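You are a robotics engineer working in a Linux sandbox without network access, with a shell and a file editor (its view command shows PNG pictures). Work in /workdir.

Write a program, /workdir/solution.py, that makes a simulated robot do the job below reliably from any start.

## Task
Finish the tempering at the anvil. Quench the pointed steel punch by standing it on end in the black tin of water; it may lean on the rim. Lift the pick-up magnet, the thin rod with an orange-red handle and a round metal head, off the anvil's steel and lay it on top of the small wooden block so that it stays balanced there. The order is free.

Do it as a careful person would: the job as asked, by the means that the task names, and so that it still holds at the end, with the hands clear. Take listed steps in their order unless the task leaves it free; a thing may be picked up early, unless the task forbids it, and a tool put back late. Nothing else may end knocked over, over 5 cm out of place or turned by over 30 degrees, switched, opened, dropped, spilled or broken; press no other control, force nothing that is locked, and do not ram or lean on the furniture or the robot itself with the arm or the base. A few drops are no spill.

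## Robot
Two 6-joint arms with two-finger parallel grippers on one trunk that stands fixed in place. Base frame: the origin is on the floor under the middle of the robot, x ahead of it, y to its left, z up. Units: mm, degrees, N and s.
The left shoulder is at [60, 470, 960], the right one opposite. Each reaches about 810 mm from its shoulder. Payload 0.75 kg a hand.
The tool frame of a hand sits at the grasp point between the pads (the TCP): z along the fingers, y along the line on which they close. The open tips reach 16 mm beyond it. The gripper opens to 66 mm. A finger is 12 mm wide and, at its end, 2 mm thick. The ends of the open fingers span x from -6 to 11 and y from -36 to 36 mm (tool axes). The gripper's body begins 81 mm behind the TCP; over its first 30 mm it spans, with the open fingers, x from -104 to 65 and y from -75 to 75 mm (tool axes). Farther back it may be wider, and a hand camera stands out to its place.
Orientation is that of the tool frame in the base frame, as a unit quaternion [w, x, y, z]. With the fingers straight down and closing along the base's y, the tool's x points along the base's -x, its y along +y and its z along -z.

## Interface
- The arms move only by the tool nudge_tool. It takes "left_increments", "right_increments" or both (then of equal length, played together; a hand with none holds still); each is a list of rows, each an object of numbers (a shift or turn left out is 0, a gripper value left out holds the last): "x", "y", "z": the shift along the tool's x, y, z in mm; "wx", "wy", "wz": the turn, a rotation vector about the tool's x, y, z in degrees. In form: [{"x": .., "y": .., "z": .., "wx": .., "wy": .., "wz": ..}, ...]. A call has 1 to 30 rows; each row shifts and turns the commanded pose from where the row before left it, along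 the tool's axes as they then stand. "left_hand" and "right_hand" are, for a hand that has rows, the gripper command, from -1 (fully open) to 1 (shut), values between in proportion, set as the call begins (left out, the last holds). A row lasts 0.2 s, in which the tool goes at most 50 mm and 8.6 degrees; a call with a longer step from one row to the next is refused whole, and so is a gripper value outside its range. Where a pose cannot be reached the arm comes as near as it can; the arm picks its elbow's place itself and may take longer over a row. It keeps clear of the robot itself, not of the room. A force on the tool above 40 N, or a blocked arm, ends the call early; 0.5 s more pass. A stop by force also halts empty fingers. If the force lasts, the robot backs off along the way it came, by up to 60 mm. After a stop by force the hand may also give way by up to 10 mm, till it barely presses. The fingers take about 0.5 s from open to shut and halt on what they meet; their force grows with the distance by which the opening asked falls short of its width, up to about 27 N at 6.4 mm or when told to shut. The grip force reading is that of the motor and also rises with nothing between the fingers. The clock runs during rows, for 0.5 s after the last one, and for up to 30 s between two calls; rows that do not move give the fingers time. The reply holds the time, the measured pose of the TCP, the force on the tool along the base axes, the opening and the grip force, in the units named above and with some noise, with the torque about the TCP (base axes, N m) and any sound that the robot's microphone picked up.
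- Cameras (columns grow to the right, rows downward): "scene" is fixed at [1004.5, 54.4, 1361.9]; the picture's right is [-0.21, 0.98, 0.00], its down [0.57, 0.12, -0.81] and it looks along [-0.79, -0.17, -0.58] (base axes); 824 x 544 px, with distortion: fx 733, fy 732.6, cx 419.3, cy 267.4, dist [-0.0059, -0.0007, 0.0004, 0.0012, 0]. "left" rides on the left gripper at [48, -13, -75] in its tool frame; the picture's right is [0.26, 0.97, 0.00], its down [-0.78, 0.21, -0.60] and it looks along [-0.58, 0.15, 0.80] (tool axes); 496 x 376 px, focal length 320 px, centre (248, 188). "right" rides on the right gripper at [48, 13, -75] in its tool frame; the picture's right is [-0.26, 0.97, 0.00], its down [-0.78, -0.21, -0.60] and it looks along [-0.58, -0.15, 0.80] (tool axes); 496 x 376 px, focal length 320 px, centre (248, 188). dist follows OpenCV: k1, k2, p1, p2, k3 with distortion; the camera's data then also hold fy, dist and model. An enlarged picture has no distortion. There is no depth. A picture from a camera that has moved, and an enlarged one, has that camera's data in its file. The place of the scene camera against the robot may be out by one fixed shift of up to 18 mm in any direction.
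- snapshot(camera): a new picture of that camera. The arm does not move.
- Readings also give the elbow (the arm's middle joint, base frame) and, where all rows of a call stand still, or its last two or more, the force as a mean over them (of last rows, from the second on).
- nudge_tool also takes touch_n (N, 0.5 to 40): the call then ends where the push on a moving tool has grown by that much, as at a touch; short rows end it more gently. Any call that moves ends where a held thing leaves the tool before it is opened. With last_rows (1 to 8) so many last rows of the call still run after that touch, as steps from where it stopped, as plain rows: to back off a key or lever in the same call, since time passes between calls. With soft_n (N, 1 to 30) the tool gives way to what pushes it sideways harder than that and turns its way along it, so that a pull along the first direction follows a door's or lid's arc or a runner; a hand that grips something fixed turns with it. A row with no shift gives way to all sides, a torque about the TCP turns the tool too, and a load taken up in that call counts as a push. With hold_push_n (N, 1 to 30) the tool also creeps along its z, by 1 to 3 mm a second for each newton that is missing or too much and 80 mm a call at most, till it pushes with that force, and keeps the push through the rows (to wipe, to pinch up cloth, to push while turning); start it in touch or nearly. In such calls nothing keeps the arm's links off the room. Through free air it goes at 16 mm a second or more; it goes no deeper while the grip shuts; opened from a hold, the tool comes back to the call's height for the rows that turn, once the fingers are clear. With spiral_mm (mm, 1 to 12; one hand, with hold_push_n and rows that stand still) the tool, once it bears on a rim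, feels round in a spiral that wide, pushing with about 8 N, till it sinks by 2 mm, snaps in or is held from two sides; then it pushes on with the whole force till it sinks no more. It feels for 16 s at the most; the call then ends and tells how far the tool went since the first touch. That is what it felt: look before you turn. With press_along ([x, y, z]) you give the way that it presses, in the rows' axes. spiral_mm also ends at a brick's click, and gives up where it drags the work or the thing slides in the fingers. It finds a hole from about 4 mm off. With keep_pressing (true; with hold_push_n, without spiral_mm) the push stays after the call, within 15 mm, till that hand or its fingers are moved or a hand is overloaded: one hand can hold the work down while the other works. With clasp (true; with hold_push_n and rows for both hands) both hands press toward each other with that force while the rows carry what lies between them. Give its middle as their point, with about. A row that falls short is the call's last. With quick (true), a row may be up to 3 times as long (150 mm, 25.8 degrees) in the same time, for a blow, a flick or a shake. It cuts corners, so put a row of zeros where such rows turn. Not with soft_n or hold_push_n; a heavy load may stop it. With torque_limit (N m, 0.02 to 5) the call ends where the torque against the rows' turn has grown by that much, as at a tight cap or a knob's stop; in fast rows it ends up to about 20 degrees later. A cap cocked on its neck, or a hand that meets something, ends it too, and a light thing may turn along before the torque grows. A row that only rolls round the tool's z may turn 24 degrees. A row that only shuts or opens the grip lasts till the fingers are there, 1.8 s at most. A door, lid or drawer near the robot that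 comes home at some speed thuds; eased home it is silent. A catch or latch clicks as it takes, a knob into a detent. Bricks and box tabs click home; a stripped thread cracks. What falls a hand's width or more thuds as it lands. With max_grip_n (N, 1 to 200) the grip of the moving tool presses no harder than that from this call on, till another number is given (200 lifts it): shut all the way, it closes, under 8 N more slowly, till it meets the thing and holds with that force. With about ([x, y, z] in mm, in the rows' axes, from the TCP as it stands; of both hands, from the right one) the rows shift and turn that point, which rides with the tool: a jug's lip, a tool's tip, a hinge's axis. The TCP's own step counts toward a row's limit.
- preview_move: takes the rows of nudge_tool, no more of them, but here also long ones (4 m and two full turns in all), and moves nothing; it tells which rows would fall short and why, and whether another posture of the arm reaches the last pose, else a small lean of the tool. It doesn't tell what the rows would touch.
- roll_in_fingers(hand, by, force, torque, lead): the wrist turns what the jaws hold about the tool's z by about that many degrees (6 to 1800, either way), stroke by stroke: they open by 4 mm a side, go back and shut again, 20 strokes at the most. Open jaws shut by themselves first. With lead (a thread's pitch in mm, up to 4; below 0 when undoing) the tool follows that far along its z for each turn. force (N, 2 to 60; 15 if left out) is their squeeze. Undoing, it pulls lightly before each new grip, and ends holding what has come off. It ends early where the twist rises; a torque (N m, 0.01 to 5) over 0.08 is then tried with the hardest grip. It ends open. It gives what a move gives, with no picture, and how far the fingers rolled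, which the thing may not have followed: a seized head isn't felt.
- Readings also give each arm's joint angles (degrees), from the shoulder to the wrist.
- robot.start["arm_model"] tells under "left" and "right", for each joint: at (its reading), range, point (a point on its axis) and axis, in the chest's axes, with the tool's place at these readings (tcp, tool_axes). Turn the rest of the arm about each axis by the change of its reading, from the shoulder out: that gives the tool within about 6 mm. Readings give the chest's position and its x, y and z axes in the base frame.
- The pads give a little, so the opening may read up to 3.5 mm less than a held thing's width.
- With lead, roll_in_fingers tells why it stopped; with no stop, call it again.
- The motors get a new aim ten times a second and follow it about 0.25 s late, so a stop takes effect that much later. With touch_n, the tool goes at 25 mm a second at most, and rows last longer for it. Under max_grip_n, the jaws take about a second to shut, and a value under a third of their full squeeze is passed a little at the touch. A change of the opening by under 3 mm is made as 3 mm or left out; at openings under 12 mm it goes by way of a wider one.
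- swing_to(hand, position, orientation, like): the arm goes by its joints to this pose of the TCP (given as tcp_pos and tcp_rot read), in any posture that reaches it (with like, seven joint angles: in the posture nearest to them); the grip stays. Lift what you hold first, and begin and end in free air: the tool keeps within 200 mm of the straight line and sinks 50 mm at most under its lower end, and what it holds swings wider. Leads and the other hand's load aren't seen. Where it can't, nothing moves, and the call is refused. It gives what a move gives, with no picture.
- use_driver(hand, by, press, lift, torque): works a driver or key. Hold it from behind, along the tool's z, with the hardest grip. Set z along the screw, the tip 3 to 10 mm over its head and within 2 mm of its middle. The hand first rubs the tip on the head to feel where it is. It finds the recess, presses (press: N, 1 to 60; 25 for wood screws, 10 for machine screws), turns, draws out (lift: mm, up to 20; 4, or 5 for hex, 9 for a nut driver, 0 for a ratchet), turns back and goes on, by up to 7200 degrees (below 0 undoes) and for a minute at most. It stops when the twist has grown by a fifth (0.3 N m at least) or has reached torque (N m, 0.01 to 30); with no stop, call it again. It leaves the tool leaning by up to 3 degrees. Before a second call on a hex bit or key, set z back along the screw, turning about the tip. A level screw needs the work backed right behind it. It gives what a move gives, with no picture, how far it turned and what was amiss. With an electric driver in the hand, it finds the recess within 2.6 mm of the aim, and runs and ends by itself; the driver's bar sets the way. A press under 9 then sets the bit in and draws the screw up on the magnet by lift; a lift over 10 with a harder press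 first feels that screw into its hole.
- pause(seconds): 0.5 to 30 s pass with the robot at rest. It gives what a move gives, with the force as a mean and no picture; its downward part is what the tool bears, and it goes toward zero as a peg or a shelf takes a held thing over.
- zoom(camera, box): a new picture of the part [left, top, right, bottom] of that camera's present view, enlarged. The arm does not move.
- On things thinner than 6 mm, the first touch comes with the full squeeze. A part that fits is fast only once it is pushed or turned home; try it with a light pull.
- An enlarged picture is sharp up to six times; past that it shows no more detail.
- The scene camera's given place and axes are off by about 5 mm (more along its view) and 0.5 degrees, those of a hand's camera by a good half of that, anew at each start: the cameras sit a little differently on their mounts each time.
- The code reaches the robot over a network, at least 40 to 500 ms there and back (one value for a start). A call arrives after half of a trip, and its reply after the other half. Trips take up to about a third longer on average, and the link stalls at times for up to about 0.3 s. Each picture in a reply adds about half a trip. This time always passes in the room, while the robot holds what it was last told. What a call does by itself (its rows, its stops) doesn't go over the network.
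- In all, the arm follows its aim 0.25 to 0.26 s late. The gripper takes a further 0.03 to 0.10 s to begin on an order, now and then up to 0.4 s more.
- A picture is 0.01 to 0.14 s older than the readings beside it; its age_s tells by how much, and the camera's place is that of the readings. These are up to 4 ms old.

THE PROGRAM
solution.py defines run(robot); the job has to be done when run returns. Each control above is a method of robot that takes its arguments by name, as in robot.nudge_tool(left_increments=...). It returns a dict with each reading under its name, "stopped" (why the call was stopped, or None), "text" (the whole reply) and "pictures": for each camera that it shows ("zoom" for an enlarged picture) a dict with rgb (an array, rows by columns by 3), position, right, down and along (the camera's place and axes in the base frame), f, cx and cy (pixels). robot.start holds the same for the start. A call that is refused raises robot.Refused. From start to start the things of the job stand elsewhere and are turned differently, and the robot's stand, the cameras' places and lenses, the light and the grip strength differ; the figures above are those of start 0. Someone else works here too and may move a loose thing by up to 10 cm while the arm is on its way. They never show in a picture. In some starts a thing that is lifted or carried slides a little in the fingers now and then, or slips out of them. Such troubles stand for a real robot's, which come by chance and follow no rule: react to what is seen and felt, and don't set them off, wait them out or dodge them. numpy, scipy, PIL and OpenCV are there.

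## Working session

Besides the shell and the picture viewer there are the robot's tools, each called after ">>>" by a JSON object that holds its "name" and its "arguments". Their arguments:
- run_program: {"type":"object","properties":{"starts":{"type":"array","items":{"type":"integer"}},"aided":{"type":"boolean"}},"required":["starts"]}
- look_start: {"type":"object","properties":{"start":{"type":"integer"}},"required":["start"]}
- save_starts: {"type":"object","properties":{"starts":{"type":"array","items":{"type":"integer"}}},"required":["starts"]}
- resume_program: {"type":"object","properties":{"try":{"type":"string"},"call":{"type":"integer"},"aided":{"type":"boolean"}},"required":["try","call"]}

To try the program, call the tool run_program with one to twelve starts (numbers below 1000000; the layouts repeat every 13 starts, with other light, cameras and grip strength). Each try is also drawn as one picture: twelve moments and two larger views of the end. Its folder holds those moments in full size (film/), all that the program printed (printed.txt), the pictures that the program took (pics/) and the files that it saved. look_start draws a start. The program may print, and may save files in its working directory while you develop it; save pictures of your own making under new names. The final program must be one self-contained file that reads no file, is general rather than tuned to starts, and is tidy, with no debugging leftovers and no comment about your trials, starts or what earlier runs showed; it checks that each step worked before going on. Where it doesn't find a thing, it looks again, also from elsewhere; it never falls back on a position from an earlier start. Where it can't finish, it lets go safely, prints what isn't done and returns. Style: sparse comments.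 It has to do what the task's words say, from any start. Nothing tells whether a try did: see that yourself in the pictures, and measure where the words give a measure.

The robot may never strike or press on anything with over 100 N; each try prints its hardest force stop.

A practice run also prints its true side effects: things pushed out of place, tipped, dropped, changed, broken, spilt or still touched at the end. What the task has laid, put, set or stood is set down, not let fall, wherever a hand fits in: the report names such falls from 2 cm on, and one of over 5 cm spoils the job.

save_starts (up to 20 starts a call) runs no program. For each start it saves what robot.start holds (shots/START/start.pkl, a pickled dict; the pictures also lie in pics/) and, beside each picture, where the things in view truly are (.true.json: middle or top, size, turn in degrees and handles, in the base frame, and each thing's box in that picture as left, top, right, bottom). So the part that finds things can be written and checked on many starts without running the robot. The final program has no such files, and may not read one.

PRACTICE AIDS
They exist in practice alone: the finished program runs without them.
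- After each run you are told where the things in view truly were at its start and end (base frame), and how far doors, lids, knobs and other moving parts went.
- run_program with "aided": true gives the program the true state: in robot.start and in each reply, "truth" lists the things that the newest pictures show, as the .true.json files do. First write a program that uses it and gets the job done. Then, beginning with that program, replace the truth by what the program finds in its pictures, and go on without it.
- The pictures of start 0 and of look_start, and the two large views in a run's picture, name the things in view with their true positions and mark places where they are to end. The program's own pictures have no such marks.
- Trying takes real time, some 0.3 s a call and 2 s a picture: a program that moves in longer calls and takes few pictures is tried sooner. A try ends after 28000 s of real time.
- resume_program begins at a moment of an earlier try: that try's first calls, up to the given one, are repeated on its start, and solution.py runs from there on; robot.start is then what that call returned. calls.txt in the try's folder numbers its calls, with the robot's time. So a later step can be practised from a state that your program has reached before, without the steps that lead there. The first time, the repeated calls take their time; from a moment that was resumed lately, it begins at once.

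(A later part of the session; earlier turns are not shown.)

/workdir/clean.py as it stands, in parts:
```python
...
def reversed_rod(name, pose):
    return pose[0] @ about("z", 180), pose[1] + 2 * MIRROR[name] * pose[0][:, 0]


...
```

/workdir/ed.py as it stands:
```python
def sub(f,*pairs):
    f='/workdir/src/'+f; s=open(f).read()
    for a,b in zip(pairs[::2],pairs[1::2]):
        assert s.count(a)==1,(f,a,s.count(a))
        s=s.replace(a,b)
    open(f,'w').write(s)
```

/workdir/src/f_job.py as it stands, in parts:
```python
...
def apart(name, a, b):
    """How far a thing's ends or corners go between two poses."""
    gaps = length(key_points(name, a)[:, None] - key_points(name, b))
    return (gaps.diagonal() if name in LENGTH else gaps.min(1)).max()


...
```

```bash
cd /workdir && cat src/f_job.py; cat src/z_dev.py; cat build.sh; cat d.sh
```

```text
PARKED = np.array([(-10, -15, 100, 0, 90, 0), (-35, -15, 100, 0, 90, 0), (-35, -35, 125, 0, 85, 0),
                   (15, -35, 125, 0, 85, 0)], float)
WITHIN_REACH = (330, 700, -430, 350)
WIDTH = {"magnet": (9.0, 19.0), "punch": (14.0, 26.0)}
TIP_HEIGHT = {"magnet": -1.0, "punch": 2.5}
FITS = {"magnet": 0.42, "block": 0.45, "tin": 0.42, "punch": 0.45}
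IN_TIN, IN_HAND = [2, 8, 8, 0, 6, 6], [3, 0.3, 1.5, 0, 2.5, 0.5]
ZOOM_SCALE = 2.0
TRIES = 14


def key_points(name, pose):
    if name in LENGTH:
        return carry(pose, grid(np.linspace(0, LENGTH[name], 6), (0,), (0,)))
    if name == "tin":
        return pose[1] + lathe([(0, 30), (TIN_HEIGHT, 30)], 4, 2)
    return carry(pose, grid((-27, 27), (-30, 30), (0, BLOCK[2])))


def inner_points(name, pose):
    return carry(pose, grid(np.linspace(8, LENGTH[name] - 8, 12), (0,), (0,)))


def apart(name, a, b):
    """How far a thing's ends or corners go between two poses."""
    gaps = length(key_points(name, a)[:, None] - key_points(name, b))
    return (gaps.diagonal() if name in LENGTH else gaps.min(1)).max()


class Lookout:
    """Keeps the estimate up to date from pictures."""

    def __init__(self, robot):
        self.robot, self.belief = robot, Belief()
        self.arms = {side: Arm(self, side) for side in SHOULDER}
        self.first = {camera: View(camera, picture) for camera, picture in robot.start["pictures"].items()}
        self.mount = {side: chain(inverse(self.arms[side].tool), self.first[side].given) for side in SHOULDER}
        self.seen_by = {name: set() for name in SHAPES}
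        self.taken, self.denied = {}, []
        self.footprints = collections.defaultdict(list)
        self.mishaps, self.lead = [], dict.fromkeys(LENGTH, 0.0)

    @property
    def planner(self):
        return Planner(self.belief, sum(self.footprints.values(), []), self.mishaps)

    def picture(self, camera, points):
        """A new picture; the scene camera's is enlarged round these points."""
        if camera == "scene":
            scene = self.first[camera]
            pixels, scale = scene.project(points, self.belief.camera(scene)), scene.scale(points).mean()
            share = max(scale / ZOOM_SCALE, *((np.ptp(pixels, axis=0) + 100 * scale) / scene.size))
            if share < 0.9:
                half = scene.size * share / 2
                centre = np.clip((pixels.min(0) + pixels.max(0)) / 2, half, scene.size - half)
                box = [int(v) for v in (*(centre - half), *(centre + half))]
                return View(camera, self.robot.zoom(camera=camera, box=box)["pictures"]["zoom"])
        return View(camera, self.robot.snapshot(camera=camera)["pictures"][camera])

    def area(self, name=None):
        """Where a thing may be: on the narrow anvil that bears the block and the tin, not far from its last place."""
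        areas = [WITHIN_REACH]
        if marks := [self.belief.pose(thing)[1] for thing in GOAL.values() if self.seen_by[thing]]:
            areas.append(square(np.mean(marks, axis=0), 105)[:2] + WITHIN_REACH[2:])
        if name in self.belief.where:
            areas.append(square(middle_of(name, self.belief.pose(name)), 170))
        return np.where([True, False] * 2, np.max(areas, axis=0), np.min(areas, axis=0))

    def candidates(self, view, name, area):
        """The likeliest distinct poses of a thing in a picture, each with what bears it."""
        belief, others = self.belief, self.belief.poses(name)
        side = belief.where.get(name)
        if side in SHOULDER:
            found = [(*hit, side) for hit in view.search_hand(name, belief.pose(name), belief.tool(side))]
        else:
            solid = [thing for thing in GOAL.values() if name in LENGTH and self.seen_by[thing]]
            found = [(score, pose, "anvil") for score, pose in view.search(name, others, belief.level(), area)
                     if all(distance_to(thing, others[thing], inner_points(name, pose)).min() > -2 for thing in solid)]
            if name == "magnet" and name in self.taken and "block" in others:
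                block = others.pop("block")[1]
                found += [(*hit, "block") for hit in view.search(name, others, block[2] + BLOCK[2], square(block, 45))]
            if name == "punch" and name in self.taken and "tin" in others:
                found += [(*hit, "tin") for hit in view.search_tin(others["tin"])]
        if view.camera == "scene":
            found = [hit for hit in found if all(apart(name, hit[1], p) > 25 for n, p in self.denied if n == name)]
        chosen = []
        for score, pose, where in sorted(found, key=lambda hit: -hit[0]):
            if score < 0.3 or len(chosen) == 4:
                break
            if not any(w == where and apart(name, p, pose) < 30 for p, w in chosen):
                chosen.append((pose, where))
        return [(pose, where) for pose, where in chosen
                if where not in ("anvil", "block") or belief.share_shown(view, name, pose) > 0.55]

    def find(self, view, name, area, old_fit=None):
        """Search a picture for a thing, and adopt its new place if that is more convincing than the old one."""
        def weight(belief, fit):
            return fit + 0.3 * belief.share_shown(view, name, belief.pose(name))

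        self.belief.settle(view)
        best, to_beat = None, weight(self.belief, old_fit) + 0.05 if old_fit else 0
        for pose, where in self.candidates(view, name, area):
            trial = copy.deepcopy(self.belief)
            spread = IN_HAND if where in SHOULDER else IN_TIN if where == "tin" else flat_spread(name, 50, 10)
            trial.put(name, pose, where, spread)
            trial, fit = trial.fitted(view, [name], align=False)
            if fit.get(name, 0) > FITS[name] + 0.05 and weight(trial, fit[name]) > to_beat:
                best, to_beat = trial, weight(trial, fit[name])
        if not best:
            return False
        old, new = self.belief.poses().get(name), best.pose(name)
        stayed = bool(old) and apart(name, old, new) < 25
        if name in LENGTH and not stayed:
            turned = bool(old) and apart(name, reversed_rod(name, old), new) < 25
            self.lead[name] *= -turned
        self.seen_by[name] = {view.camera} | (self.seen_by[name] if stayed else set())
        self.belief = best
        return True

    def weigh_ends(self, view, name):
        """Add up, over the pictures, which way round a lying rod is, and turn it if the other way leads."""
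        evidence = []
        for pose in (self.belief.pose(name), reversed_rod(name, self.belief.pose(name))):
            trial = copy.deepcopy(self.belief)
            trial.put(name, pose, "anvil", flat_spread(name, 5, 3))
            trial = trial.fitted(view, [name], align=False)[0]
            evidence.append(trial.ends_shown(view, name))
        self.lead[name] += np.nan_to_num(evidence[0] - evidence[1])
        if self.lead[name] < 0:
            self.belief, self.lead[name] = trial, -self.lead[name]

    def take_in(self, view, *doubted):
        """Draw the estimate to a picture; gives the things that it bears out."""
        before = self.belief
        for name, where in before.where.items():
            before.loosen(name, IN_HAND if where in SHOULDER else flat_spread(name, 0.7, 0.5))
        before.settle(view)
        self.belief, fits = before.fitted(view, list(before.where))
        good = [name for name in fits if fits[name] > FITS[name]]
        if len(good) < len(fits):
            self.belief = before.fitted(view, good)[0]
        for name in good:
            self.seen_by[name].add(view.camera)
        for name in SHAPES:
            if name in good and name in doubted:
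                self.find(view, name, square(middle_of(name, self.belief.pose(name)), 70), fits[name])
            elif name not in good and (name in fits or not self.seen_by[name]):
                if self.find(view, name, self.area(name)):
                    good.append(name)
                elif fits.get(name, 1) < 0.7 * FITS[name]:
                    self.seen_by[name].clear()
        for name in LENGTH:
            if name in good and self.belief.where[name] == "anvil":
                self.weigh_ends(view, name)
        return good

    def deny(self, name):
        """Drop a rod that has proved not to lie where it seemed to; only a hand's camera may find it there again."""
        pose = self.belief.pose(name)
        self.denied += [(name, pose), (name, reversed_rod(name, pose))]
        self.footprints[name].clear()
        self.lose(name)

    def lose(self, name):
        self.belief.forget(name)
        self.seen_by[name].clear()

    def places_of(self, names):
        """Points at which to look for these things: their own, or else all over the anvil."""
        if all(name in self.belief.where for name in names):
            return np.vstack([key_points(name, self.belief.pose(name)) for name in names])
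        area = self.area()
        return grid(np.linspace(*area[:2], 5)[1:-1], np.linspace(*area[2:], 9)[1:-1], (self.belief.level(),))

    def look(self, camera, *names):
        """One picture of these things from where that camera is."""
        return self.take_in(self.picture(camera, self.places_of(names)), *names)

    def look_round(self, side, names, tried):
        """Take a hand to where it sees these things well, and look."""
        first = self.first[side]
        tool = self.planner.vantage(side, self.places_of(names), self.mount[side],
                                    lambda local: first.shows(first.project(local, (np.eye(3), np.zeros(3)))), tried)
        tried.append(tool)
        self.arms[side].follow(self.planner.route(side, tool, 40), 35)
        if self.arms[side].opening < FULL_OPENING - 3:
            self.arms[side].jaws(FULL_OPENING)
        return self.look(side, *names)

    def park(self, side):
        """Take an empty hand out of the way, to where it hides least of the anvil from the scene camera."""
        scene = self.first["scene"]
        anvil = scene.index(scene.project(grid((450, 500, 550), range(-300, 220, 40), (ANVIL_HEIGHT,))))

        def hidden(joints):
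            mask = 0 * scene.hidden
            for part in arm_parts(side, joints, FULL_OPENING):
                scene.cover(mask, part, 5)
            return mask[anvil].sum()

        parked = min(PARKED * [1 if side == "left" else -1, 1, 1, 1, 1, 1], key=hidden)
        if not self.belief.held_by(side) and np.abs(self.arms[side].joints - parked).max() > 12:
            self.arms[side].follow(self.planner.route(side, tool_at(side, parked), 40), 35)

    def sure_of(self, name):
        """A rod in its place needs two witnesses, and of one on the anvil the ends must be told apart."""
        witnesses, where = len(self.seen_by[name]), self.belief.where.get(name)
        if name in LENGTH and where == "anvil":
            return witnesses > 0 and self.lead[name] > 0.15
        return witnesses > (name in GOAL and where == GOAL[name])

    def locate(self, *names):
        """Look, from ever new places, until there is no doubt about these things."""
        tried = []
        for camera in ("scene", "right", "left") * 2 + ("scene",):
            missing = [name for name in names if not self.sure_of(name)]
            if not missing:
                return
            try:
                for side in SHOULDER:
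                    if side != camera:
                        self.park(side)
                if camera == "scene":
                    self.look(camera, *missing)
                elif not self.belief.held_by(camera):
                    self.look_round(camera, missing, tried)
            except Trouble as trouble:
                print(trouble)
        self.denied.clear()
        # The punch stands on either end; the magnet balances only the right way round.
        missing = [name for name in names if not (self.sure_of(name) or name == "punch" and len(self.seen_by[name]) > 1)]
        for name in missing:
            if not self.seen_by[name]:
                self.lose(name)
        if missing:
            raise Trouble(f"the {' and the '.join(missing)} can't be made out")

    def check(self, side, name, planned):
        """Make sure that all is as it was planned on; tells whether the thing was seen."""
        held = self.belief.held_by(side)
        names = {name, held} - {None}
        good = self.look(side, *names)
        if not held and not self.seen_by[name]:
            self.deny(name)
            raise Trouble(f"the {name} isn't under the hand")
        good += self.look("scene", *names)
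        if self.seen_by[name] and not names <= set(good):
            good += self.look_round(OTHER[side], names, [])
            self.park(OTHER[side])
        for thing, pose in planned.items():
            now = self.belief.pose(thing)
            if thing == held:
                now = chain(inverse(self.belief.tool(side)), now)
            if apart(thing, pose, now) > (12 if thing in names else 20):
                raise Trouble(f"the {thing} has moved")
        return name in good


class Job(Lookout):
    def descend(self, arm, goal, height):
        """Come down to this height over a pose, through what should be free air."""
        if arm.sink(goal, height, 4):
            raise Trouble(f"the {arm.side} hand met something on its way down")

    def take(self, name):
        planned = self.belief.poses()
        for thing, pose in planned.items():
            if self.belief.where[thing] == "anvil":
                self.footprints[thing].append(key_points(thing, pose)[np.s_[1:-1] if thing in LENGTH else np.s_[:]])
        grip = self.planner.choose_grip(name)
        if not grip:
            self.deny(name)
            raise Trouble(f"no hand can take the {name} where it seems to lie")
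        side, goal = grip
        arm, grasp = self.arms[side], chain(inverse(planned[name]), goal)
        self.park(OTHER[side])
        arm.follow(self.planner.route(side, shifted(goal, 85 * UP), 35), 30)
        arm.jaws(TAKING[name] + 12)
        seen = self.check(side, name, planned)
        self.descend(arm, chain(self.belief.pose(name), grasp), 32)
        if not (self.check(side, name, planned) or seen):
            self.seen_by[name].clear()
            raise Trouble(f"the {name} isn't under the hand")
        arm.jaws(TAKING[name])
        pose = self.belief.pose(name)
        goal = chain(pose, grasp)
        tips = carry(goal, np.vstack(hand_parts(side, TAKING[name])[:2]))[:, 2].min()
        goal = shifted(goal, (pose[1][2] - RISE[name] + 1 - tips) * UP)
        self.descend(arm, goal, 20)
        if arm.sink(goal, TIP_HEIGHT[name]) and arm.tool[1][2] > goal[1][2] + 5:
            raise Trouble(f"the fingers met something above the {name}")
        arm.ease()
        arm.jaws(0)
        if arm.opening > WIDTH[name][1]:
            # A fingertip may be caught on an edge of what bears the rod.
            arm.jaws(TAKING[name])
            arm.rise(3.5, 5)
            arm.jaws(0)
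        if not WIDTH[name][0] < arm.opening < WIDTH[name][1]:
            self.deny(name)
            arm.jaws(TAKING[name])
            raise Trouble(f"the fingers missed the {name}")
        # The pads square the rod to themselves and centre it.
        turn, place = chain(inverse(arm.tool), self.belief.pose(name))
        along = unit(turn[:, 0] * [1, 0, 1])
        across = np.sign(turn[1, 1]) * np.array([0.0, 1.0, 0.0])
        pose = chain(arm.tool, (np.column_stack([along, across, np.cross(along, across)]), place * [1, 0, 1]))
        self.belief.put(name, pose, side, IN_HAND)
        self.taken[name] = arm.tool, pose
        # A rod held by one end may swing down between the pads.
        for height in (30, 20, 20):
            arm.rise(height, 6)
            self.still_held(name)
            self.look(side, name)
            if key_points(name, self.belief.pose(name))[:, 2].min() > self.belief.level() + 16:
                break

    def still_held(self, name):
        if self.arms[self.belief.where[name]].opening < WIDTH[name][0]:
            raise Trouble(f"the {name} slipped out of the fingers")

    def leave(self, name):
        side = self.belief.where[name]
        arm, planned = self.arms[side], self.belief.poses()
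        planned[name] = chain(inverse(arm.tool), planned[name])
        self.still_held(name)
        place = self.planner.choose_place(name)
        if not place:
            return self.put_back(name)
        where, pose = place

        def goal():
            shift = self.belief.pose(where)[1] - planned[where][1] if where in planned else 0
            return chain(shifted(pose, shift), chain(inverse(self.belief.pose(name)), arm.tool))

        def check():
            self.still_held(name)
            if not self.check(side, where if where in planned else name, planned) and where in planned:
                self.seen_by[where].clear()
                raise Trouble(f"the {where} isn't under the {name}")

        arm.follow(self.planner.route(side, shifted(goal(), HOVER[where] * UP), 22), 15)
        check()
        self.descend(arm, goal(), 18)
        self.still_held(name)
        touched = arm.sink(goal(), -8)
        arm.ease()
        check()
        if not touched or arm.tool[1][2] > goal()[1][2] + 9:
            raise Trouble(f"the {name} didn't come to rest on the {where}")
        self.release(name, where)

    def put_back(self, name):
        """Lay a rod down where it was taken; if it has swung in the fingers, go round its low end."""
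        side = self.belief.where[name]
        arm, (tool, pose) = self.arms[side], self.taken[name]
        if self.planner.clearance(key_points(name, pose), name) < RISE[name] - 3:
            raise Trouble(f"there is no room to put the {name} down")
        axis = tool[0] @ arm.tool[0].T @ self.belief.pose(name)[0][:, 0]
        end = key_points(name, pose)[-1 if axis[2] < 0 else 0]
        swing = unit(np.cross(pose[0][:, 0], axis)) * np.degrees(np.arccos(min(pose[0][:, 0] @ axis, 1)))
        arc = shifted(tool, spin(np.linspace(1, 0, 12)[:, None] * swing) @ (tool[1] - end) + end - tool[1] + 6 * UP)
        arm.follow(self.planner.route(side, shifted(part_of(arc, 0), 20 * UP), 16), 15)
        self.descend(arm, part_of(arc, 0), 4)
        arm.follow(joints_for(side, arc), 5)
        arm.sink(tool, -8)
        arm.ease()
        self.release(name, "anvil")

    def release(self, name, where):
        side, pose = self.belief.where[name], self.belief.pose(name)
        arm = self.arms[side]
        arm.jaws(LEAVING[name], 6)
        if where == "tin":
            self.belief.put(name, pose, where, IN_TIN)
        else:
            level = self.belief.level() + BLOCK[2] * (where == "block")
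            pose = resting(name, *middle_of(name, pose)[:2], bearing(pose[0][:, 0]), level)
            self.belief.put(name, pose, where, flat_spread(name, 3, 2))
        self.seen_by[name] = {"touch"}
        arm.rise(70, 7)
        self.look(side, name)
        self.look("scene", name)

    def recover(self):
        """Lift the hands clear, and doubt what one of them has lost."""
        for side, arm in self.arms.items():
            self.mishaps.append(arm.tool)
            name = self.belief.held_by(side)
            if name and arm.opening < WIDTH[name][0]:
                self.lose(name)
            if arm.tool[1][2] < self.belief.level() + 80:
                arm.rise(40, 8)

    def attempt(self, action, *arguments):
        try:
            action(*arguments)
        except (Trouble, self.robot.Refused) as trouble:
            print(trouble)
            if action != self.recover:
                self.attempt(self.recover)

    def in_hand(self, name):
        return self.belief.where.get(name) in SHOULDER

    def done(self, name):
        return self.belief.where.get(name) == GOAL[name] and self.sure_of(name)

    def step(self, name):
        """Bring a rod one move nearer to its place."""
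        if not self.in_hand(name):
            self.locate(name, *GOAL.values())
            if self.done(name):
                return
            self.take(name)
        self.locate(GOAL[name])
        self.leave(name)

    def survey(self):
        for side in SHOULDER:
            self.park(side)
        self.look("scene", *SHAPES)
        for name in GOAL:
            self.look("scene", name)
        self.locate(*SHAPES)

    def work(self):
        for side in SHOULDER:
            self.belief = self.belief.fitted(self.first[side], [side])[0]
        self.take_in(self.first["scene"])
        self.attempt(self.survey)
        tries = collections.Counter()
        while todo := [name for name in GOAL if not self.done(name) and tries[name] < TRIES]:
            name = min(todo, key=lambda name: (not self.in_hand(name), tries[name] // 6))
            tries[name] += 1 if name in self.belief.where else 3
            self.attempt(self.step, name)
            for _ in range(3):
                if tries[name] >= TRIES and self.in_hand(name):
                    self.attempt(self.put_back, name)
            if all(map(self.done, GOAL)):
                self.attempt(self.survey)
        for side in SHOULDER:
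            self.attempt(self.park, side)
        for name in GOAL:
            print(f"The {name} is {'' if self.done(name) else 'NOT '}in its place.")


def run(robot):
    Job(robot).work()


# ---- development wrapper ----
import pickle, time, traceback, sys
np.set_printoptions(precision=1, suppress=True, linewidth=200)
DEV = {'log': [], 'truth': {}, 'f': None, 't': 0}
def say(*a): print(f"{DEV['t']:5.0f}", *a, file=DEV['f'], flush=True)
class Spy:
    def __init__(s, robot): s.r = robot; s.start = robot.start; s.Refused = robot.Refused; s.note('start', {}, robot.start)
    def note(s, name, kw, r):
        DEV['log'].append((name, kw, r)); DEV['t'] = r.get('t', DEV['t'])
        for t in r.get('truth') or []: DEV['truth'][t['name']] = t
        if r.get('stopped'): say('STOPPED', r['stopped'].replace('(the readings are from after the stop); the commanded pose is now the measured one', ''), [joints_for(d, (Rotation.from_quat(np.roll(r[d + '_tcp_rot'], -1)).as_matrix(), np.array(r[d + '_tcp_pos'])))[1:3].round() for d in SHOULDER if d + '_increments' in kw])
        if name == 'nudge_tool':
            extra = [l for l in r['text'].split('\n') if l.strip() and not l.startswith(('left_', 'right_', 'chest', 't:', 'left joints', 'right joints'))]
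            extra = [l for l in extra if not l.startswith(('stops so far', 'stopped in'))]
            if extra: say('TEXT', extra)
            for side in SHOULDER:
                f = length(np.array(r[side + '_contact_force'], float))
                if side + '_increments' in kw: DEV['fmax'] = max(DEV.get('fmax', 0), f)
    def __getattr__(s, name):
        def call(**kw):
            r = getattr(s.r, name)(**kw); s.note(name, kw, r); return r
        return call
def true_middle(name):
    T = DEV['truth']
    try:
        if name == 'magnet': return np.array(T['magnet handle']['centre']) + 37.5 * unit(np.array(T['magnet handle']['axis']))
        if name == 'punch': return np.array(T['stout centre punch']['centre'])
        return np.array(T[{'tin': 'old tin', 'block': 'timber block'}[name]]['centre']) - UP * {'tin': 44, 'block': 30}[name]
    except KeyError: return None
def wrap(cls, meth, after):
    old = getattr(cls, meth)
    def new(s, *a, **k):
        try: r = old(s, *a, **k)
        except Trouble as e:
            if not getattr(e, 'told', 0): say('TROUBLE', e); e.told = 1
            raise
        after(s, r, *a, **k); return r
    setattr(cls, meth, new)
_fitted = Belief.fitted
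def fitted(s, view, names, align=True):
    new, fits = _fitted(s, view, names, align)
    view.notes = getattr(view, 'notes', []) + [('' if align else '?' + new.where.get(names[0], '')[:1]) + ' '.join(f'{n[:3]}{v:.2f}'.replace('0.', '.') for n, v in fits.items())]
    return new, fits
Belief.fitted = fitted
def after_take_in(s, good, view, *doubted):
    errs = []
    for n, p in s.belief.poses().items():
        t = true_middle(n); m = p[1] + 58 * p[0][:, 0] if n == 'punch' else middle_of(n, p)
        errs.append(f"{n[:3]}@{s.belief.where[n][0]}" + ('' if t is None else str((m - t).round().astype(int).tolist()).replace(' ', '')))
    k = sum(len(r['pictures']) > 0 for _, _, r in DEV['log'])
    say(f'look#{k}', view.camera, '|'.join(view.notes), '=>', ' '.join(errs), 'lead %.2f %.2f' % tuple(s.lead.values()))
    DEV.setdefault('views', []).append((k, view.camera, view.pose, s.belief.poses(), copy.deepcopy(s.belief)))
wrap(Lookout, 'take_in', after_take_in)
def rel(pose, tool):
    g = chain(inverse(pose), tool); z = g[0][:, 2]
    return f"s={g[1][0]:.0f} a={np.degrees(np.arcsin(z[0])):.0f} r={np.degrees(np.arctan2(z[1], -z[2])):.0f} flip={g[0][0, 0] > 0}"
wrap(Planner, 'choose_grip', lambda s, r, n: say('grip', n, *((r[0], rel(s.belief.pose(n), r[1]), 'lee %.0f' % leeway(joints_for(r[0], r[1]))) if r else 'NONE')))
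wrap(Planner, 'choose_place', lambda s, r, n, *a: say('place', n, *((r[0], middle_of(n, r[1]).round(), 'h=%.0f' % bearing(r[1][0][:, 0]), 'lean %.0f' % np.degrees(np.arccos(-r[1][0][2, 0]))) if r else 'NONE')))
wrap(Arm, 'sink', lambda s, r, goal, until, *a: say('sink', until, r, 'at', s.tool[1] - goal[1], 'rot %.1f' % length(spin_of(goal[0] @ s.tool[0].T)), 'Fmax %.0f' % DEV.pop('fmax', 0)))
wrap(Arm, 'jaws', lambda s, r, o, *a: o == 0 and say('shut', s.opening))
for m in ('take', 'leave', 'step', 'recover', 'put_back'): wrap(Job, m, lambda *a, **k: None)
_run = run
def run(robot):
    DEV.update(log=[], truth={}, f=open('dev.txt', 'w'), t=0, views=[]); t = time.process_time()
    try: _run(Spy(robot))
    except Exception: say(traceback.format_exc()); print('CRASH', traceback.format_exc()[-300:])
    finally:
        say('calls', len(DEV['log']), 'cpu %.0f' % (time.process_time() - t)); DEV['f'].close()
        pickle.dump(DEV['log'], open('log.pkl', 'wb'))
        pickle.dump([(k, c, p, P, dict(b.__dict__)) for k, c, p, P, b in DEV['views']], open('views.pkl', 'wb'))
cd /workdir; cat src/[a-f]_*.py > clean.py; if [ "$1" = final ]; then cp clean.py solution.py; else cat clean.py src/z_dev.py > solution.py; fi; python3 -c "import solution" && wc -l solution.py
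# compact log: sh d.sh RUN [looks]
if [ -n "$2" ]; then sed -E 's/\|\?[a-z]*\.?[0-9.]*//g; s/(mag|blo|tin|pun)@/\1/g' runs/$1/dev.txt | sed 's/  */ /g' | cut -c1-170; else grep -v 'look#' runs/$1/dev.txt | sed 's/  */ /g' | cut -c1-170; fi
```

>>> {"name": "run_program", "arguments": {"starts": [112,113,116,120,121,122,123,124], "aided": true}}

```text
start 112: the program ran to its end; ended at 128 s after 67 calls; force stops 0; side effects: centre punch is still touched; picture: runs/016_start112/film.png
truly, at the start (base frame, mm): stout centre punch middle [445.0, 30.0, 731.0], turned 90.0 degrees; old tin middle [452.0, 165.0, 764.0], turned 67.0 degrees; pick-up magnet middle [498.0, 39.0, 728.0], turned 6.0 degrees; timber block middle [462.0, -82.0, 750.0], turned -73.0 degrees; magnet handle middle [505.0, -17.0, 728.0], slid to 85.0 (shut 0.0, open 85.0)
truly, at the end (base frame, mm): stout centre punch middle [478.0, 34.0, 732.0], turned -14.0 degrees; old tin middle [452.0, 165.0, 764.0], turned 67.0 degrees; pick-up magnet middle [446.0, -69.0, 788.0], turned 50.0 degrees; timber block middle [463.0, -81.0, 750.0], turned -73.0 degrees; magnet inner tube middle [468.0, -88.0, 788.0], slid to 74.0 (shut 0.0, open 74.0); magnet handle middle [490.0, -106.0, 788.0], slid to 85.0 (shut 0.0, open 85.0); narrow wire brush middle [593.0, 9.0, 487.0], turned 94.0 degrees; small file middle [591.0, -86.0, 436.0], turned 2.0 degrees; tapered drift middle [564.0, -110.0, 437.0], turned 8.0 degrees; oilstone box lid middle [508.0, 304.0, 455.0], turned 176.0 degrees; gas forge cord middle [615.0, -481.0, 820.0]; oilstone box middle [508.0, 304.0, 438.0], turned 176.0 degrees
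truly, parts that move: magnet handle slides from 0 (shut) to 85 (open) mm: 85 at the start, 85 to 85 on the way, 85 at the end; magnet inner tube slides from 0 (shut) to 74 (open) mm: 74 at the start, 74 to 74 on the way, 74 at the end
CRASH ^^^^^^^^^^^^^^^^^^^^^^^^^^^^^^^^^^^^^^^^^^^^^^^^^^^^^^^^^^^^^^^
  File "solution.py", line 1081, in find
    self.lead[name] *= -turned
                       ^^^^^^^
TypeError: The numpy boolean negative, the `-` operator, is not supported, use the `~` operator or the logical_not function instead.

start 113: the program ran to its end; ended at 123 s after 60 calls; force stops 0; side effects: centre punch is still touched; picture: runs/016_start113/film.png
truly, at the start (base frame, mm): stout centre punch middle [499.0, -49.0, 731.0], turned -94.0 degrees; old tin middle [534.0, 133.0, 764.0], turned -129.0 degrees; pick-up magnet middle [548.0, -11.0, 728.0], turned 6.0 degrees; timber block middle [528.0, -246.0, 750.0], turned 173.0 degrees; magnet handle middle [555.0, -67.0, 728.0], slid to 85.0 (shut 0.0, open 85.0); gas forge plug middle [562.0, -505.0, 930.0], turned 90.0 degrees
truly, at the end (base frame, mm): stout centre punch middle [503.0, -47.0, 744.0], turned -88.0 degrees; old tin middle [534.0, 133.0, 764.0], turned -129.0 degrees; pick-up magnet middle [544.0, -225.0, 788.0], turned -39.0 degrees; timber block middle [528.0, -246.0, 750.0], turned 173.0 degrees; magnet inner tube middle [526.0, -247.0, 788.0], slid to 74.0 (shut 0.0, open 74.0); magnet handle middle [508.0, -270.0, 788.0], slid to 85.0 (shut 0.0, open 85.0); small file middle [641.0, -136.0, 436.0], turned 2.0 degrees; tapered drift middle [614.0, -160.0, 437.0], turned 8.0 degrees; gas forge plug middle [562.0, -505.0, 930.0], turned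 90.0 degrees; flat bar offcut middle [624.0, -182.0, 433.0], turned 11.0 degrees; oilstone box lid middle [558.0, 254.0, 455.0], turned 176.0 degrees; oilstone box middle [558.0, 254.0, 438.0], turned 176.0 degrees
truly, parts that move: magnet handle slides from 0 (shut) to 85 (open) mm: 85 at the start, 85 to 85 on the way, 85 at the end; magnet inner tube slides from 0 (shut) to 74 (open) mm: 74 at the start, 74 to 74 on the way, 74 at the end
CRASH self.area(name)):
       ~~~~~~~~~^^^^^^^^^^^^^^^^^^^^^^^^^^^^^
  File "solution.py", line 1081, in find
    self.lead[name] *= -turned
                       ^^^^^^^
TypeError: The numpy boolean negative, the `-` operator, is not supported, use the `~` operator or the logical_not function instead.

start 116: the program ran to its end; ended at 306 s after 136 calls; force stops 0; side effects: none; picture: runs/016_start116/film.png
truly, at the start (base frame, mm): stout centre punch middle [445.0, 30.0, 731.0], turned 90.0 degrees; old tin middle [450.0, 176.0, 764.0], turned 35.0 degrees; pick-up magnet middle [498.0, 40.0, 728.0], turned 6.0 degrees; timber block middle [533.0, -125.0, 750.0], turned 164.0 degrees; magnet handle middle [505.0, -17.0, 728.0], slid to 85.0 (shut 0.0, open 85.0)
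truly, at the end (base frame, mm): stout centre punch middle [431.0, 165.0, 780.0], turned 31.0 degrees; old tin middle [449.0, 175.0, 764.0], turned 35.0 degrees; pick-up magnet middle [549.0, -105.0, 788.0], turned -30.0 degrees; timber block middle [533.0, -125.0, 750.0], turned 164.0 degrees; gas forge cord middle [615.0, -480.0, 820.0]; magnet handle middle [520.0, -154.0, 788.0], slid to 85.0 (shut 0.0, open 85.0)
truly, parts that move: magnet handle slides from 0 (shut) to 85 (open) mm: 85 at the start, 85 to 85 on the way, 85 at the end; magnet inner tube slides from 0 (shut) to 74 (open) mm: 74 at the start, 74 to 74 on the way, 74 at the end
the punch has moved
the punch has moved
The magnet is in its place.
The punch is in its place.

start 120: the program ran to its end; ended at 230 s after 117 calls; force stops 0; side effects: none; picture: runs/016_start120/film.png
truly, at the start (base frame, mm): stout centre punch middle [495.0, -70.0, 731.0], turned 90.0 degrees; old tin middle [539.0, 94.0, 764.0], turned -160.0 degrees; pick-up magnet middle [548.0, -61.0, 728.0], turned 6.0 degrees; timber block middle [506.0, -184.0, 750.0], turned 63.0 degrees; magnet handle middle [555.0, -117.0, 728.0], slid to 85.0 (shut 0.0, open 85.0); gas forge plug middle [562.0, -555.0, 930.0], turned 90.0 degrees
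truly, at the end (base frame, mm): stout centre punch middle [551.0, 79.0, 779.0], turned 131.0 degrees; old tin middle [540.0, 94.0, 764.0], turned -160.0 degrees; pick-up magnet middle [485.0, -184.0, 788.0], turned 90.0 degrees; timber block middle [506.0, -184.0, 750.0], turned 63.0 degrees; magnet inner tube middle [514.0, -184.0, 788.0], slid to 74.0 (shut 0.0, open 74.0); magnet handle middle [542.0, -184.0, 788.0], slid to 85.0 (shut 0.0, open 85.0)
truly, parts that move: magnet handle slides from 0 (shut) to 85 (open) mm: 85 at the start, 85 to 85 on the way, 85 at the end; magnet inner tube slides from 0 (shut) to 74 (open) mm: 74 at the start, 74 to 74 on the way, 74 at the end
The magnet is in its place.
The punch is in its place.

start 121: the program ran to its end; ended at 253 s after 120 calls; force stops 0; side effects: none; picture: runs/016_start121/film.png
truly, at the start (base frame, mm): stout centre punch middle [492.0, -43.0, 731.0], turned 106.0 degrees; old tin middle [507.0, 152.0, 764.0], turned -170.0 degrees; pick-up magnet middle [548.0, -11.0, 728.0], turned 6.0 degrees; timber block middle [532.0, -168.0, 750.0], turned 110.0 degrees; magnet handle middle [555.0, -67.0, 728.0], slid to 85.0 (shut 0.0, open 85.0)
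truly, at the end (base frame, mm): stout centre punch middle [518.0, 136.0, 780.0], turned 129.0 degrees; old tin middle [507.0, 152.0, 764.0], turned -171.0 degrees; pick-up magnet middle [549.0, -149.0, 788.0], turned -40.0 degrees; timber block middle [532.0, -168.0, 750.0], turned 110.0 degrees; magnet handle middle [512.0, -193.0, 788.0], slid to 85.0 (shut 0.0, open 85.0)
truly, parts that move: magnet handle slides from 0 (shut) to 85 (open) mm: 85 at the start, 85 to 85 on the way, 85 at the end; magnet inner tube slides from 0 (shut) to 74 (open) mm: 74 at the start, 74 to 74 on the way, 74 at the end
The magnet is in its place.
The punch is in its place.

start 122: the program ran to its end; ended at 237 s after 123 calls; force stops 0; side effects: none; picture: runs/016_start122/film.png
truly, at the start (base frame, mm): stout centre punch middle [445.0, 30.0, 731.0], turned 90.0 degrees; old tin middle [478.0, 177.0, 764.0], turned -66.0 degrees; pick-up magnet middle [498.0, 39.0, 728.0], turned 6.0 degrees; timber block middle [482.0, -110.0, 750.0], turned -131.0 degrees; magnet handle middle [505.0, -17.0, 728.0], slid to 85.0 (shut 0.0, open 85.0); magnet inner tube middle [502.0, 11.0, 728.0], slid to 74.0 (shut 0.0, open 74.0); gas forge plug middle [512.0, -455.0, 930.0], turned 90.0 degrees
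truly, at the end (base frame, mm): stout centre punch middle [462.0, 166.0, 780.0], turned 35.0 degrees; old tin middle [478.0, 177.0, 764.0], turned -66.0 degrees; pick-up magnet middle [496.0, -87.0, 788.0], turned -31.0 degrees; timber block middle [482.0, -110.0, 750.0], turned -131.0 degrees; gas forge plug middle [512.0, -455.0, 930.0], turned 90.0 degrees; gas forge cord middle [615.0, -481.0, 820.0]; magnet handle middle [467.0, -137.0, 788.0], slid to 85.0 (shut 0.0, open 85.0)
truly, parts that move: magnet handle slides from 0 (shut) to 85 (open) mm: 85 at the start, 85 to 85 on the way, 85 at the end; magnet inner tube slides from 0 (shut) to 74 (open) mm: 74 at the start, 74 to 74 on the way, 74 at the end
The magnet is in its place.
The punch is in its place.

start 123: the program ran to its end; ended at 246 s after 117 calls; force stops 0; side effects: none; picture: runs/016_start123/film.png
truly, at the start (base frame, mm): stout centre punch middle [445.0, 30.0, 731.0], turned 90.0 degrees; old tin middle [475.0, 160.0, 764.0], turned -69.0 degrees; pick-up magnet middle [498.0, 39.0, 728.0], turned 6.0 degrees; timber block middle [485.0, -120.0, 750.0], turned 90.0 degrees; magnet handle middle [505.0, -17.0, 728.0], slid to 85.0 (shut 0.0, open 85.0)
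truly, at the end (base frame, mm): stout centre punch middle [463.0, 142.0, 780.0], turned 37.0 degrees; old tin middle [475.0, 158.0, 764.0], turned -68.0 degrees; pick-up magnet middle [502.0, -102.0, 788.0], turned -40.0 degrees; timber block middle [485.0, -120.0, 750.0], turned 90.0 degrees; gas forge cord middle [615.0, -481.0, 820.0]; magnet handle middle [465.0, -146.0, 788.0], slid to 85.0 (shut 0.0, open 85.0)
truly, parts that move: magnet handle slides from 0 (shut) to 85 (open) mm: 85 at the start, 85 to 85 on the way, 85 at the end; magnet inner tube slides from 0 (shut) to 74 (open) mm: 74 at the start, 74 to 74 on the way, 74 at the end
The magnet is in its place.
The punch is in its place.

start 124: the program ran to its end; ended at 335 s after 169 calls; force stops 0; side effects: none; picture: runs/016_start124/film.png
truly, at the start (base frame, mm): stout centre punch middle [495.0, 69.0, 731.0], turned 101.0 degrees; old tin middle [500.0, 205.0, 764.0], turned 169.0 degrees; pick-up magnet middle [548.0, 40.0, 728.0], turned 6.0 degrees; timber block middle [513.0, -110.0, 750.0], turned 146.0 degrees
truly, at the end (base frame, mm): stout centre punch middle [490.0, 190.0, 779.0], turned 45.0 degrees; old tin middle [500.0, 205.0, 764.0], turned 169.0 degrees; pick-up magnet middle [499.0, -96.0, 788.0], turned 50.0 degrees; timber block middle [515.0, -109.0, 750.0], turned 146.0 degrees
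truly, parts that move: magnet inner tube slides from 0 (shut) to 74 (open) mm: 74 at the start, 74 to 74 on the way, 74 at the end; magnet handle slides from 0 (shut) to 85 (open) mm: 85 at the start, 85 to 85 on the way, 85 at the end
the left arm was stopped
The magnet is in its place.
The punch is in its place.
```

```bash
cd /workdir && python3 - <<'E'
from ed import sub
sub('f_job.py', """            turned = bool(old) and apart(name, reversed_rod(name, old), new) < 25
            self.lead[name] *= -turned
""", """            turned = old and apart(name, reversed_rod(name, old), new) < 25
            self.lead[name] = -self.lead[name] if turned else 0.0
""")
E
sh build.sh; sh d.sh 016_start112 looks | head -50; echo; sh d.sh 016_start113 looks | tail -22; echo; sh d.sh 016_start116; echo; sh d.sh 016_start124
```

```text
1487 solution.py
 0 look#1 scene => bloa[5,5,0] maga[7,2,0] tina[8,6,0] puna[6,5,0] lead 0.21 0.08
 8 look#2 scene blo.83 mag.72 tin.64 pun.65 => bloa[6,2,0] maga[9,-1,0] tina[9,2,0] puna[8,2,0] lead 0.41 0.34
 8 look#3 scene blo.82 mag.73 pun.65 => bloa[7,1,0] maga[9,-2,0] tina[10,2,0] puna[8,2,0] lead 0.69 0.65
 8 look#4 scene blo.84 mag.72 tin.59 pun.67 => bloa[7,1,0] maga[9,-2,0] tina[10,1,0] puna[8,1,0] lead 0.89 0.95
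 8 grip magnet left s=89 a=-36 r=0 flip=True lee 6
 20 look#5 left blo.82 => bloa[5,-3,0] maga[8,-6,0] tina[9,-3,0] puna[7,-3,0] lead 0.89 0.95
 20 look#6 scene blo.84 mag.71 pun.70 => bloa[5,-3,0] maga[8,-6,0] tina[9,-3,0] puna[7,-3,0] lead 1.13 0.95
 27 sink 32 False at [-0.6 -1.8 32.1] rot 0.4 Fmax 24
 27 look#7 left blo.73 mag.94 => bloa[0,-6,0] maga[2,-9,0] tina[3,-6,0] puna[2,-6,0] lead 1.18 0.95
 27 look#8 scene blo.83 mag.89 pun.72 => bloa[0,-6,0] maga[2,-9,0] tina[3,-6,0] puna[1,-6,0] lead 1.30 0.95
 32 sink 20 False at [ 0.9 0.5 21.1] rot 0.2 Fmax 8
 37 sink -1.0 True at [ 2.2 -1.4 1.4] rot 0.6 Fmax 29
 40 shut 14.0
 44 look#9 left mag.62 => bloa[0,-6,0] magl[1,-11,1] tina[3,-6,0] puna[1,-6,0] lead 1.30 0.95
 44 place magnet block [462. -88. 788.] h=140 lean 90
 51 look#10 left blo.92 mag.54 => bloa[0,-9,0] magl[2,-11,0] tina[2,-8,0] puna[1,-8,0] lead 1.30 0.95
 51 look#11 scene blo.79 mag.98 tin.66 => bloa[-1,-9,0] magl[1,-11,0] tina[2,-9,0] puna[0,-9,0] lead 1.30 0.95
 55 sink 18 False at [-0.7 0.5 16.3] rot 0.4 Fmax 24
 60 sink -8 True at [ 0.6 -1.9 1.1] rot 0.5 Fmax 25
 62 look#12 left blo.89 mag.58 => bloa[-1,-9,0] magl[2,-11,1] tina[2,-9,0] puna[0,-9,0] lead 1.30 0.95
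 62 look#13 scene blo.75 mag.97 tin.66 => bloa[0,-9,0] magl[2,-11,1] tina[2,-9,0] puna[0,-9,0] lead 1.30 0.95
 70 look#14 left => bloa[-1,-10,0] magb[1,-11,0] tina[2,-9,0] puna[0,-9,0] lead 1.30 0.95
 70 look#15 scene blo.79 mag.85 tin.64 => bloa[-1,-10,0] magb[1,-11,0] tina[1,-10,1] puna[0,-9,0] lead 1.30 0.95
 70 grip punch left s=51 a=6 r=-20 flip=True lee 5
 83 look#16 left blo.82 mag.70 pun.62 => bloa[-1,-10,-1] magb[1,-11,0] tina[2,-10,0] puna[0,-9,0] lead 1.30 0.95
 83 look#17 scene blo.84 mag.70 tin.58 pun.78 => bloa[-1,-10,-1] magb[1,-11,0] tina[2,-10,1] puna[0,-9,0] lead 1.30 0.95
 89 sink 32 False at [-1. 1.5 30.4] rot 0.6 Fmax 21
 89 look#18 left blo.72 pun.63 => bloa[-1,-10,-1] magb[1,-11,0] tina[2,-10,1] puna[0,-9,0] lead 1.30 0.95
 89 look#19 scene blo.85 mag.77 tin.60 pun.80 => bloa[-1,-10,-1] magb[1,-11,0] tina[2,-10,1] puna[0,-9,-1] lead 1.30 0.95
 93 sink 20 False at [-1.2 1.5 21.3] rot 0.4 Fmax 8
 96 sink 2.5 False at [-0.8 -0.8 1.9] rot 0.2 Fmax 25
 98 shut 22.8
 104 look#20 left pun.68 => bloa[-1,-10,-1] magb[1,-11,0] tina[2,-10,1] punl[-1,-7,1] lead 1.30 0.95
 104 place punch anvil [468. 29. 731.] h=-15 lean 90
 115 look#21 left pun.64 => bloa[-1,-10,-1] magb[1,-11,0] tina[2,-10,1] punl[1,-9,2] lead 1.30 0.95
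 115 look#22 scene blo.84 mag.71 tin.63 pun.45 => bloa[0,-10,-1] magb[1,-11,0] tina[3,-10,1] punl[-3,-8,2] lead 1.30 0.95
 121 sink 18 False at [-0.7 0.4 15. ] rot 0.5 Fmax 13
 127 sink -8 True at [ 2.5 -2.3 1.8] rot 0.8 Fmax 28
 128 Traceback (most recent call last):
 File "solution.py", line 1482, in run
 try: _run(Spy(robot))
 ~~~~^^^^^^^^^^^^
 File "solution.py", line 1415, in run
 Job(robot).work()
 ~~~~~~~~~~~~~~~^^
 File "solution.py", line 1402, in work
 self.attempt(self.step, name)
 ~~~~~~~~~~~~^^^^^^^^^^^^^^^^^
 File "solution.py", line 1363, in attempt
 action(*arguments)

 ~~~~~~~~~^^^^^^
 File "solution.py", line 1450, in new
 try: r = old(s, *a, **k)
 ~~~^^^^^^^^^^^^
 File "solution.py", line 1280, in take
 self.look(side, name)
 ~~~~~~~~~^^^^^^^^^^^^
 File "solution.py", line 1143, in look
 return self.take_in(self.picture(camera, self.places_of(names)), *names)
 ~~~~~~~~~~~~^^^^^^^^^^^^^^^^^^^^^^^^^^^^^^^^^^^^^^^^^^^^^^^^^^^^^
 File "solution.py", line 1450, in new
 try: r = old(s, *a, **k)
 ~~~^^^^^^^^^^^^
 File "solution.py", line 1114, in take_in
 if self.find(view, name, self.area(name)):
 ~~~~~~~~~^^^^^^^^^^^^^^^^^^^^^^^^^^^^^
 File "solution.py", line 1081, in find
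 self.lead[name] *= -turned
 ^^^^^^^
TypeError: The numpy boolean negative, the `-` operator, is not supported, use the `~` operator or the logical_not function instead.

 122 calls 61 cpu 28

 10 grip magnet right s=69 a=18 r=-15 flip=False lee 8
 32 sink 32 False at [-3. 1.6 30.5] rot 0.3 Fmax 17
 38 sink 20 False at [-1.9 1.1 19.4] rot 0.3 Fmax 7
 46 sink -1.0 True at [ 2.1 1.8 -0.7] rot 0.6 Fmax 29
 49 shut 14.3
 53 place magnet block [ 533. -126. 788.] h=60 lean 90
 65 sink 18 False at [ 0.8 -0.6 16.7] rot 0.2 Fmax 21
 71 sink -8 True at [1.7 0.1 0.3] rot 0.5 Fmax 16
 82 grip punch right s=53 a=24 r=0 flip=False lee 7
 104 sink 32 False at [-1.6 0. 29. ] rot 0.5 Fmax 25
 111 sink 20 False at [ 0.6 1.4 21.5] rot 0.2 Fmax 25
 117 sink 2.5 False at [2.8 2.7 0.2] rot 0.6 Fmax 23
 120 shut 21.6
 124 place punch anvil [493. 0. 731.] h=0 lean 90
 140 sink 18 False at [-1.5 0.1 11. ] rot 0.7 Fmax 20
 146 sink -8 True at [1. 3.9 1.8] rot 1.2 Fmax 17
 158 grip punch left s=25 a=42 r=0 flip=True lee 8
 193 sink 32 False at [ 0.8 -0.5 31.8] rot 0.3 Fmax 24
 201 sink 20 False at [ 0.9 -2.3 22.3] rot 0.6 Fmax 8
 204 sink 2.5 False at [ 1. -0. 2.1] rot 0.1 Fmax 24
 207 shut 21.6
 210 place punch tin [436. 171. 786.] h=10 lean 12
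 233 sink 18 False at [-1.2 -0.9 17.8] rot 0.1 Fmax 17
 240 sink -8 True at [-0.3 -3.7 -2. ] rot 0.3 Fmax 19
 242 TROUBLE the punch has moved
 242 place punch tin [437. 176. 786.] h=-10 lean 6
 252 TROUBLE the punch has moved
 252 place punch tin [439. 166. 786.] h=30 lean 6
 274 sink 18 False at [ 1.7 -0.5 19.9] rot 0.5 Fmax 23
 280 sink -8 True at [-1. -2.4 0.4] rot 0.6 Fmax 16
 300 calls 137 cpu 77

 8 grip magnet left s=118 a=-42 r=0 flip=True lee 3
 28 sink 32 False at [-1. -2.1 33.1] rot 0.2 Fmax 25
 35 sink 20 False at [ 0.2 -0.1 19.4] rot 0.2 Fmax 25
 41 sink -1.0 True at [ 3.1 -1.1 -0.2] rot 0.8 Fmax 29
 44 shut 14.0
 48 place magnet block [ 517. -111. 788.] h=140 lean 90
 58 sink 18 False at [ 0.7 -0.7 19.1] rot 0.3 Fmax 33
 63 sink -8 True at [ 2.9 -2.1 2.4] rot 1.0 Fmax 31
 74 grip punch left s=39 a=-12 r=-5 flip=True lee 7
 95 sink 32 False at [-2.2 2.4 27.7] rot 0.8 Fmax 25
 101 sink 20 False at [-0.8 1.1 19.6] rot 0.4 Fmax 20
 106 sink 2.5 False at [ 2.1 -2.1 0.2] rot 0.7 Fmax 27
 109 shut 21.6
 113 place punch anvil [516. 80. 731.] h=45 lean 90
 124 sink 18 False at [-1.3 0.7 16.5] rot 0.6 Fmax 28
 129 sink -8 True at [ 3.2 -2. -1.1] rot 0.8 Fmax 31
 140 grip punch left s=20 a=24 r=-15 flip=True lee 7
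 162 sink 32 False at [ 0.3 -1.7 29. ] rot 0.5 Fmax 25
 167 sink 20 False at [ 0.8 -0.8 21.6] rot 0.4 Fmax 7
 170 sink 2.5 False at [-0.1 1.1 1.3] rot 0.3 Fmax 25
 172 shut 21.2
 174 STOPPED stopped in row 6 (left hand): the held thing left the tool; the commanded pose is now the measured one [array([60., 55.])]
 174 TROUBLE the left arm was stopped
 184 grip punch left s=49 a=18 r=-15 flip=True lee 7
 207 sink 32 False at [ 0.8 -1.4 34. ] rot 0.4 Fmax 27
 212 sink 20 False at [ 0. 1. 24.] rot 0.2 Fmax 7
 216 sink 2.5 False at [ 1. -0.2 2.4] rot 0.3 Fmax 25
 218 shut 22.8
 222 place punch anvil [516. 75. 732.] h=15 lean 90
 234 sink 18 False at [-0.1 -0.8 19.2] rot 0.2 Fmax 25
 238 sink -8 True at [ 1.7 -2.3 0.7] rot 0.5 Fmax 28
 249 grip punch left s=25 a=42 r=-0 flip=True lee 8
 271 sink 32 False at [ 0.3 -0.8 33.3] rot 0.1 Fmax 23
 279 sink 20 False at [ 0.1 -0.3 16.2] rot 0.2 Fmax 24
 282 sink 2.5 False at [-0.7 0.4 0.1] rot 0.2 Fmax 23
 285 shut 21.6
 288 place punch tin [498. 190. 786.] h=40 lean 12
 308 sink 18 False at [ 0.2 -0.2 18.3] rot 0.2 Fmax 14
 313 sink -8 True at [-0.7 -3.4 -2.1] rot 0.7 Fmax 20
 331 calls 170 cpu 103
```

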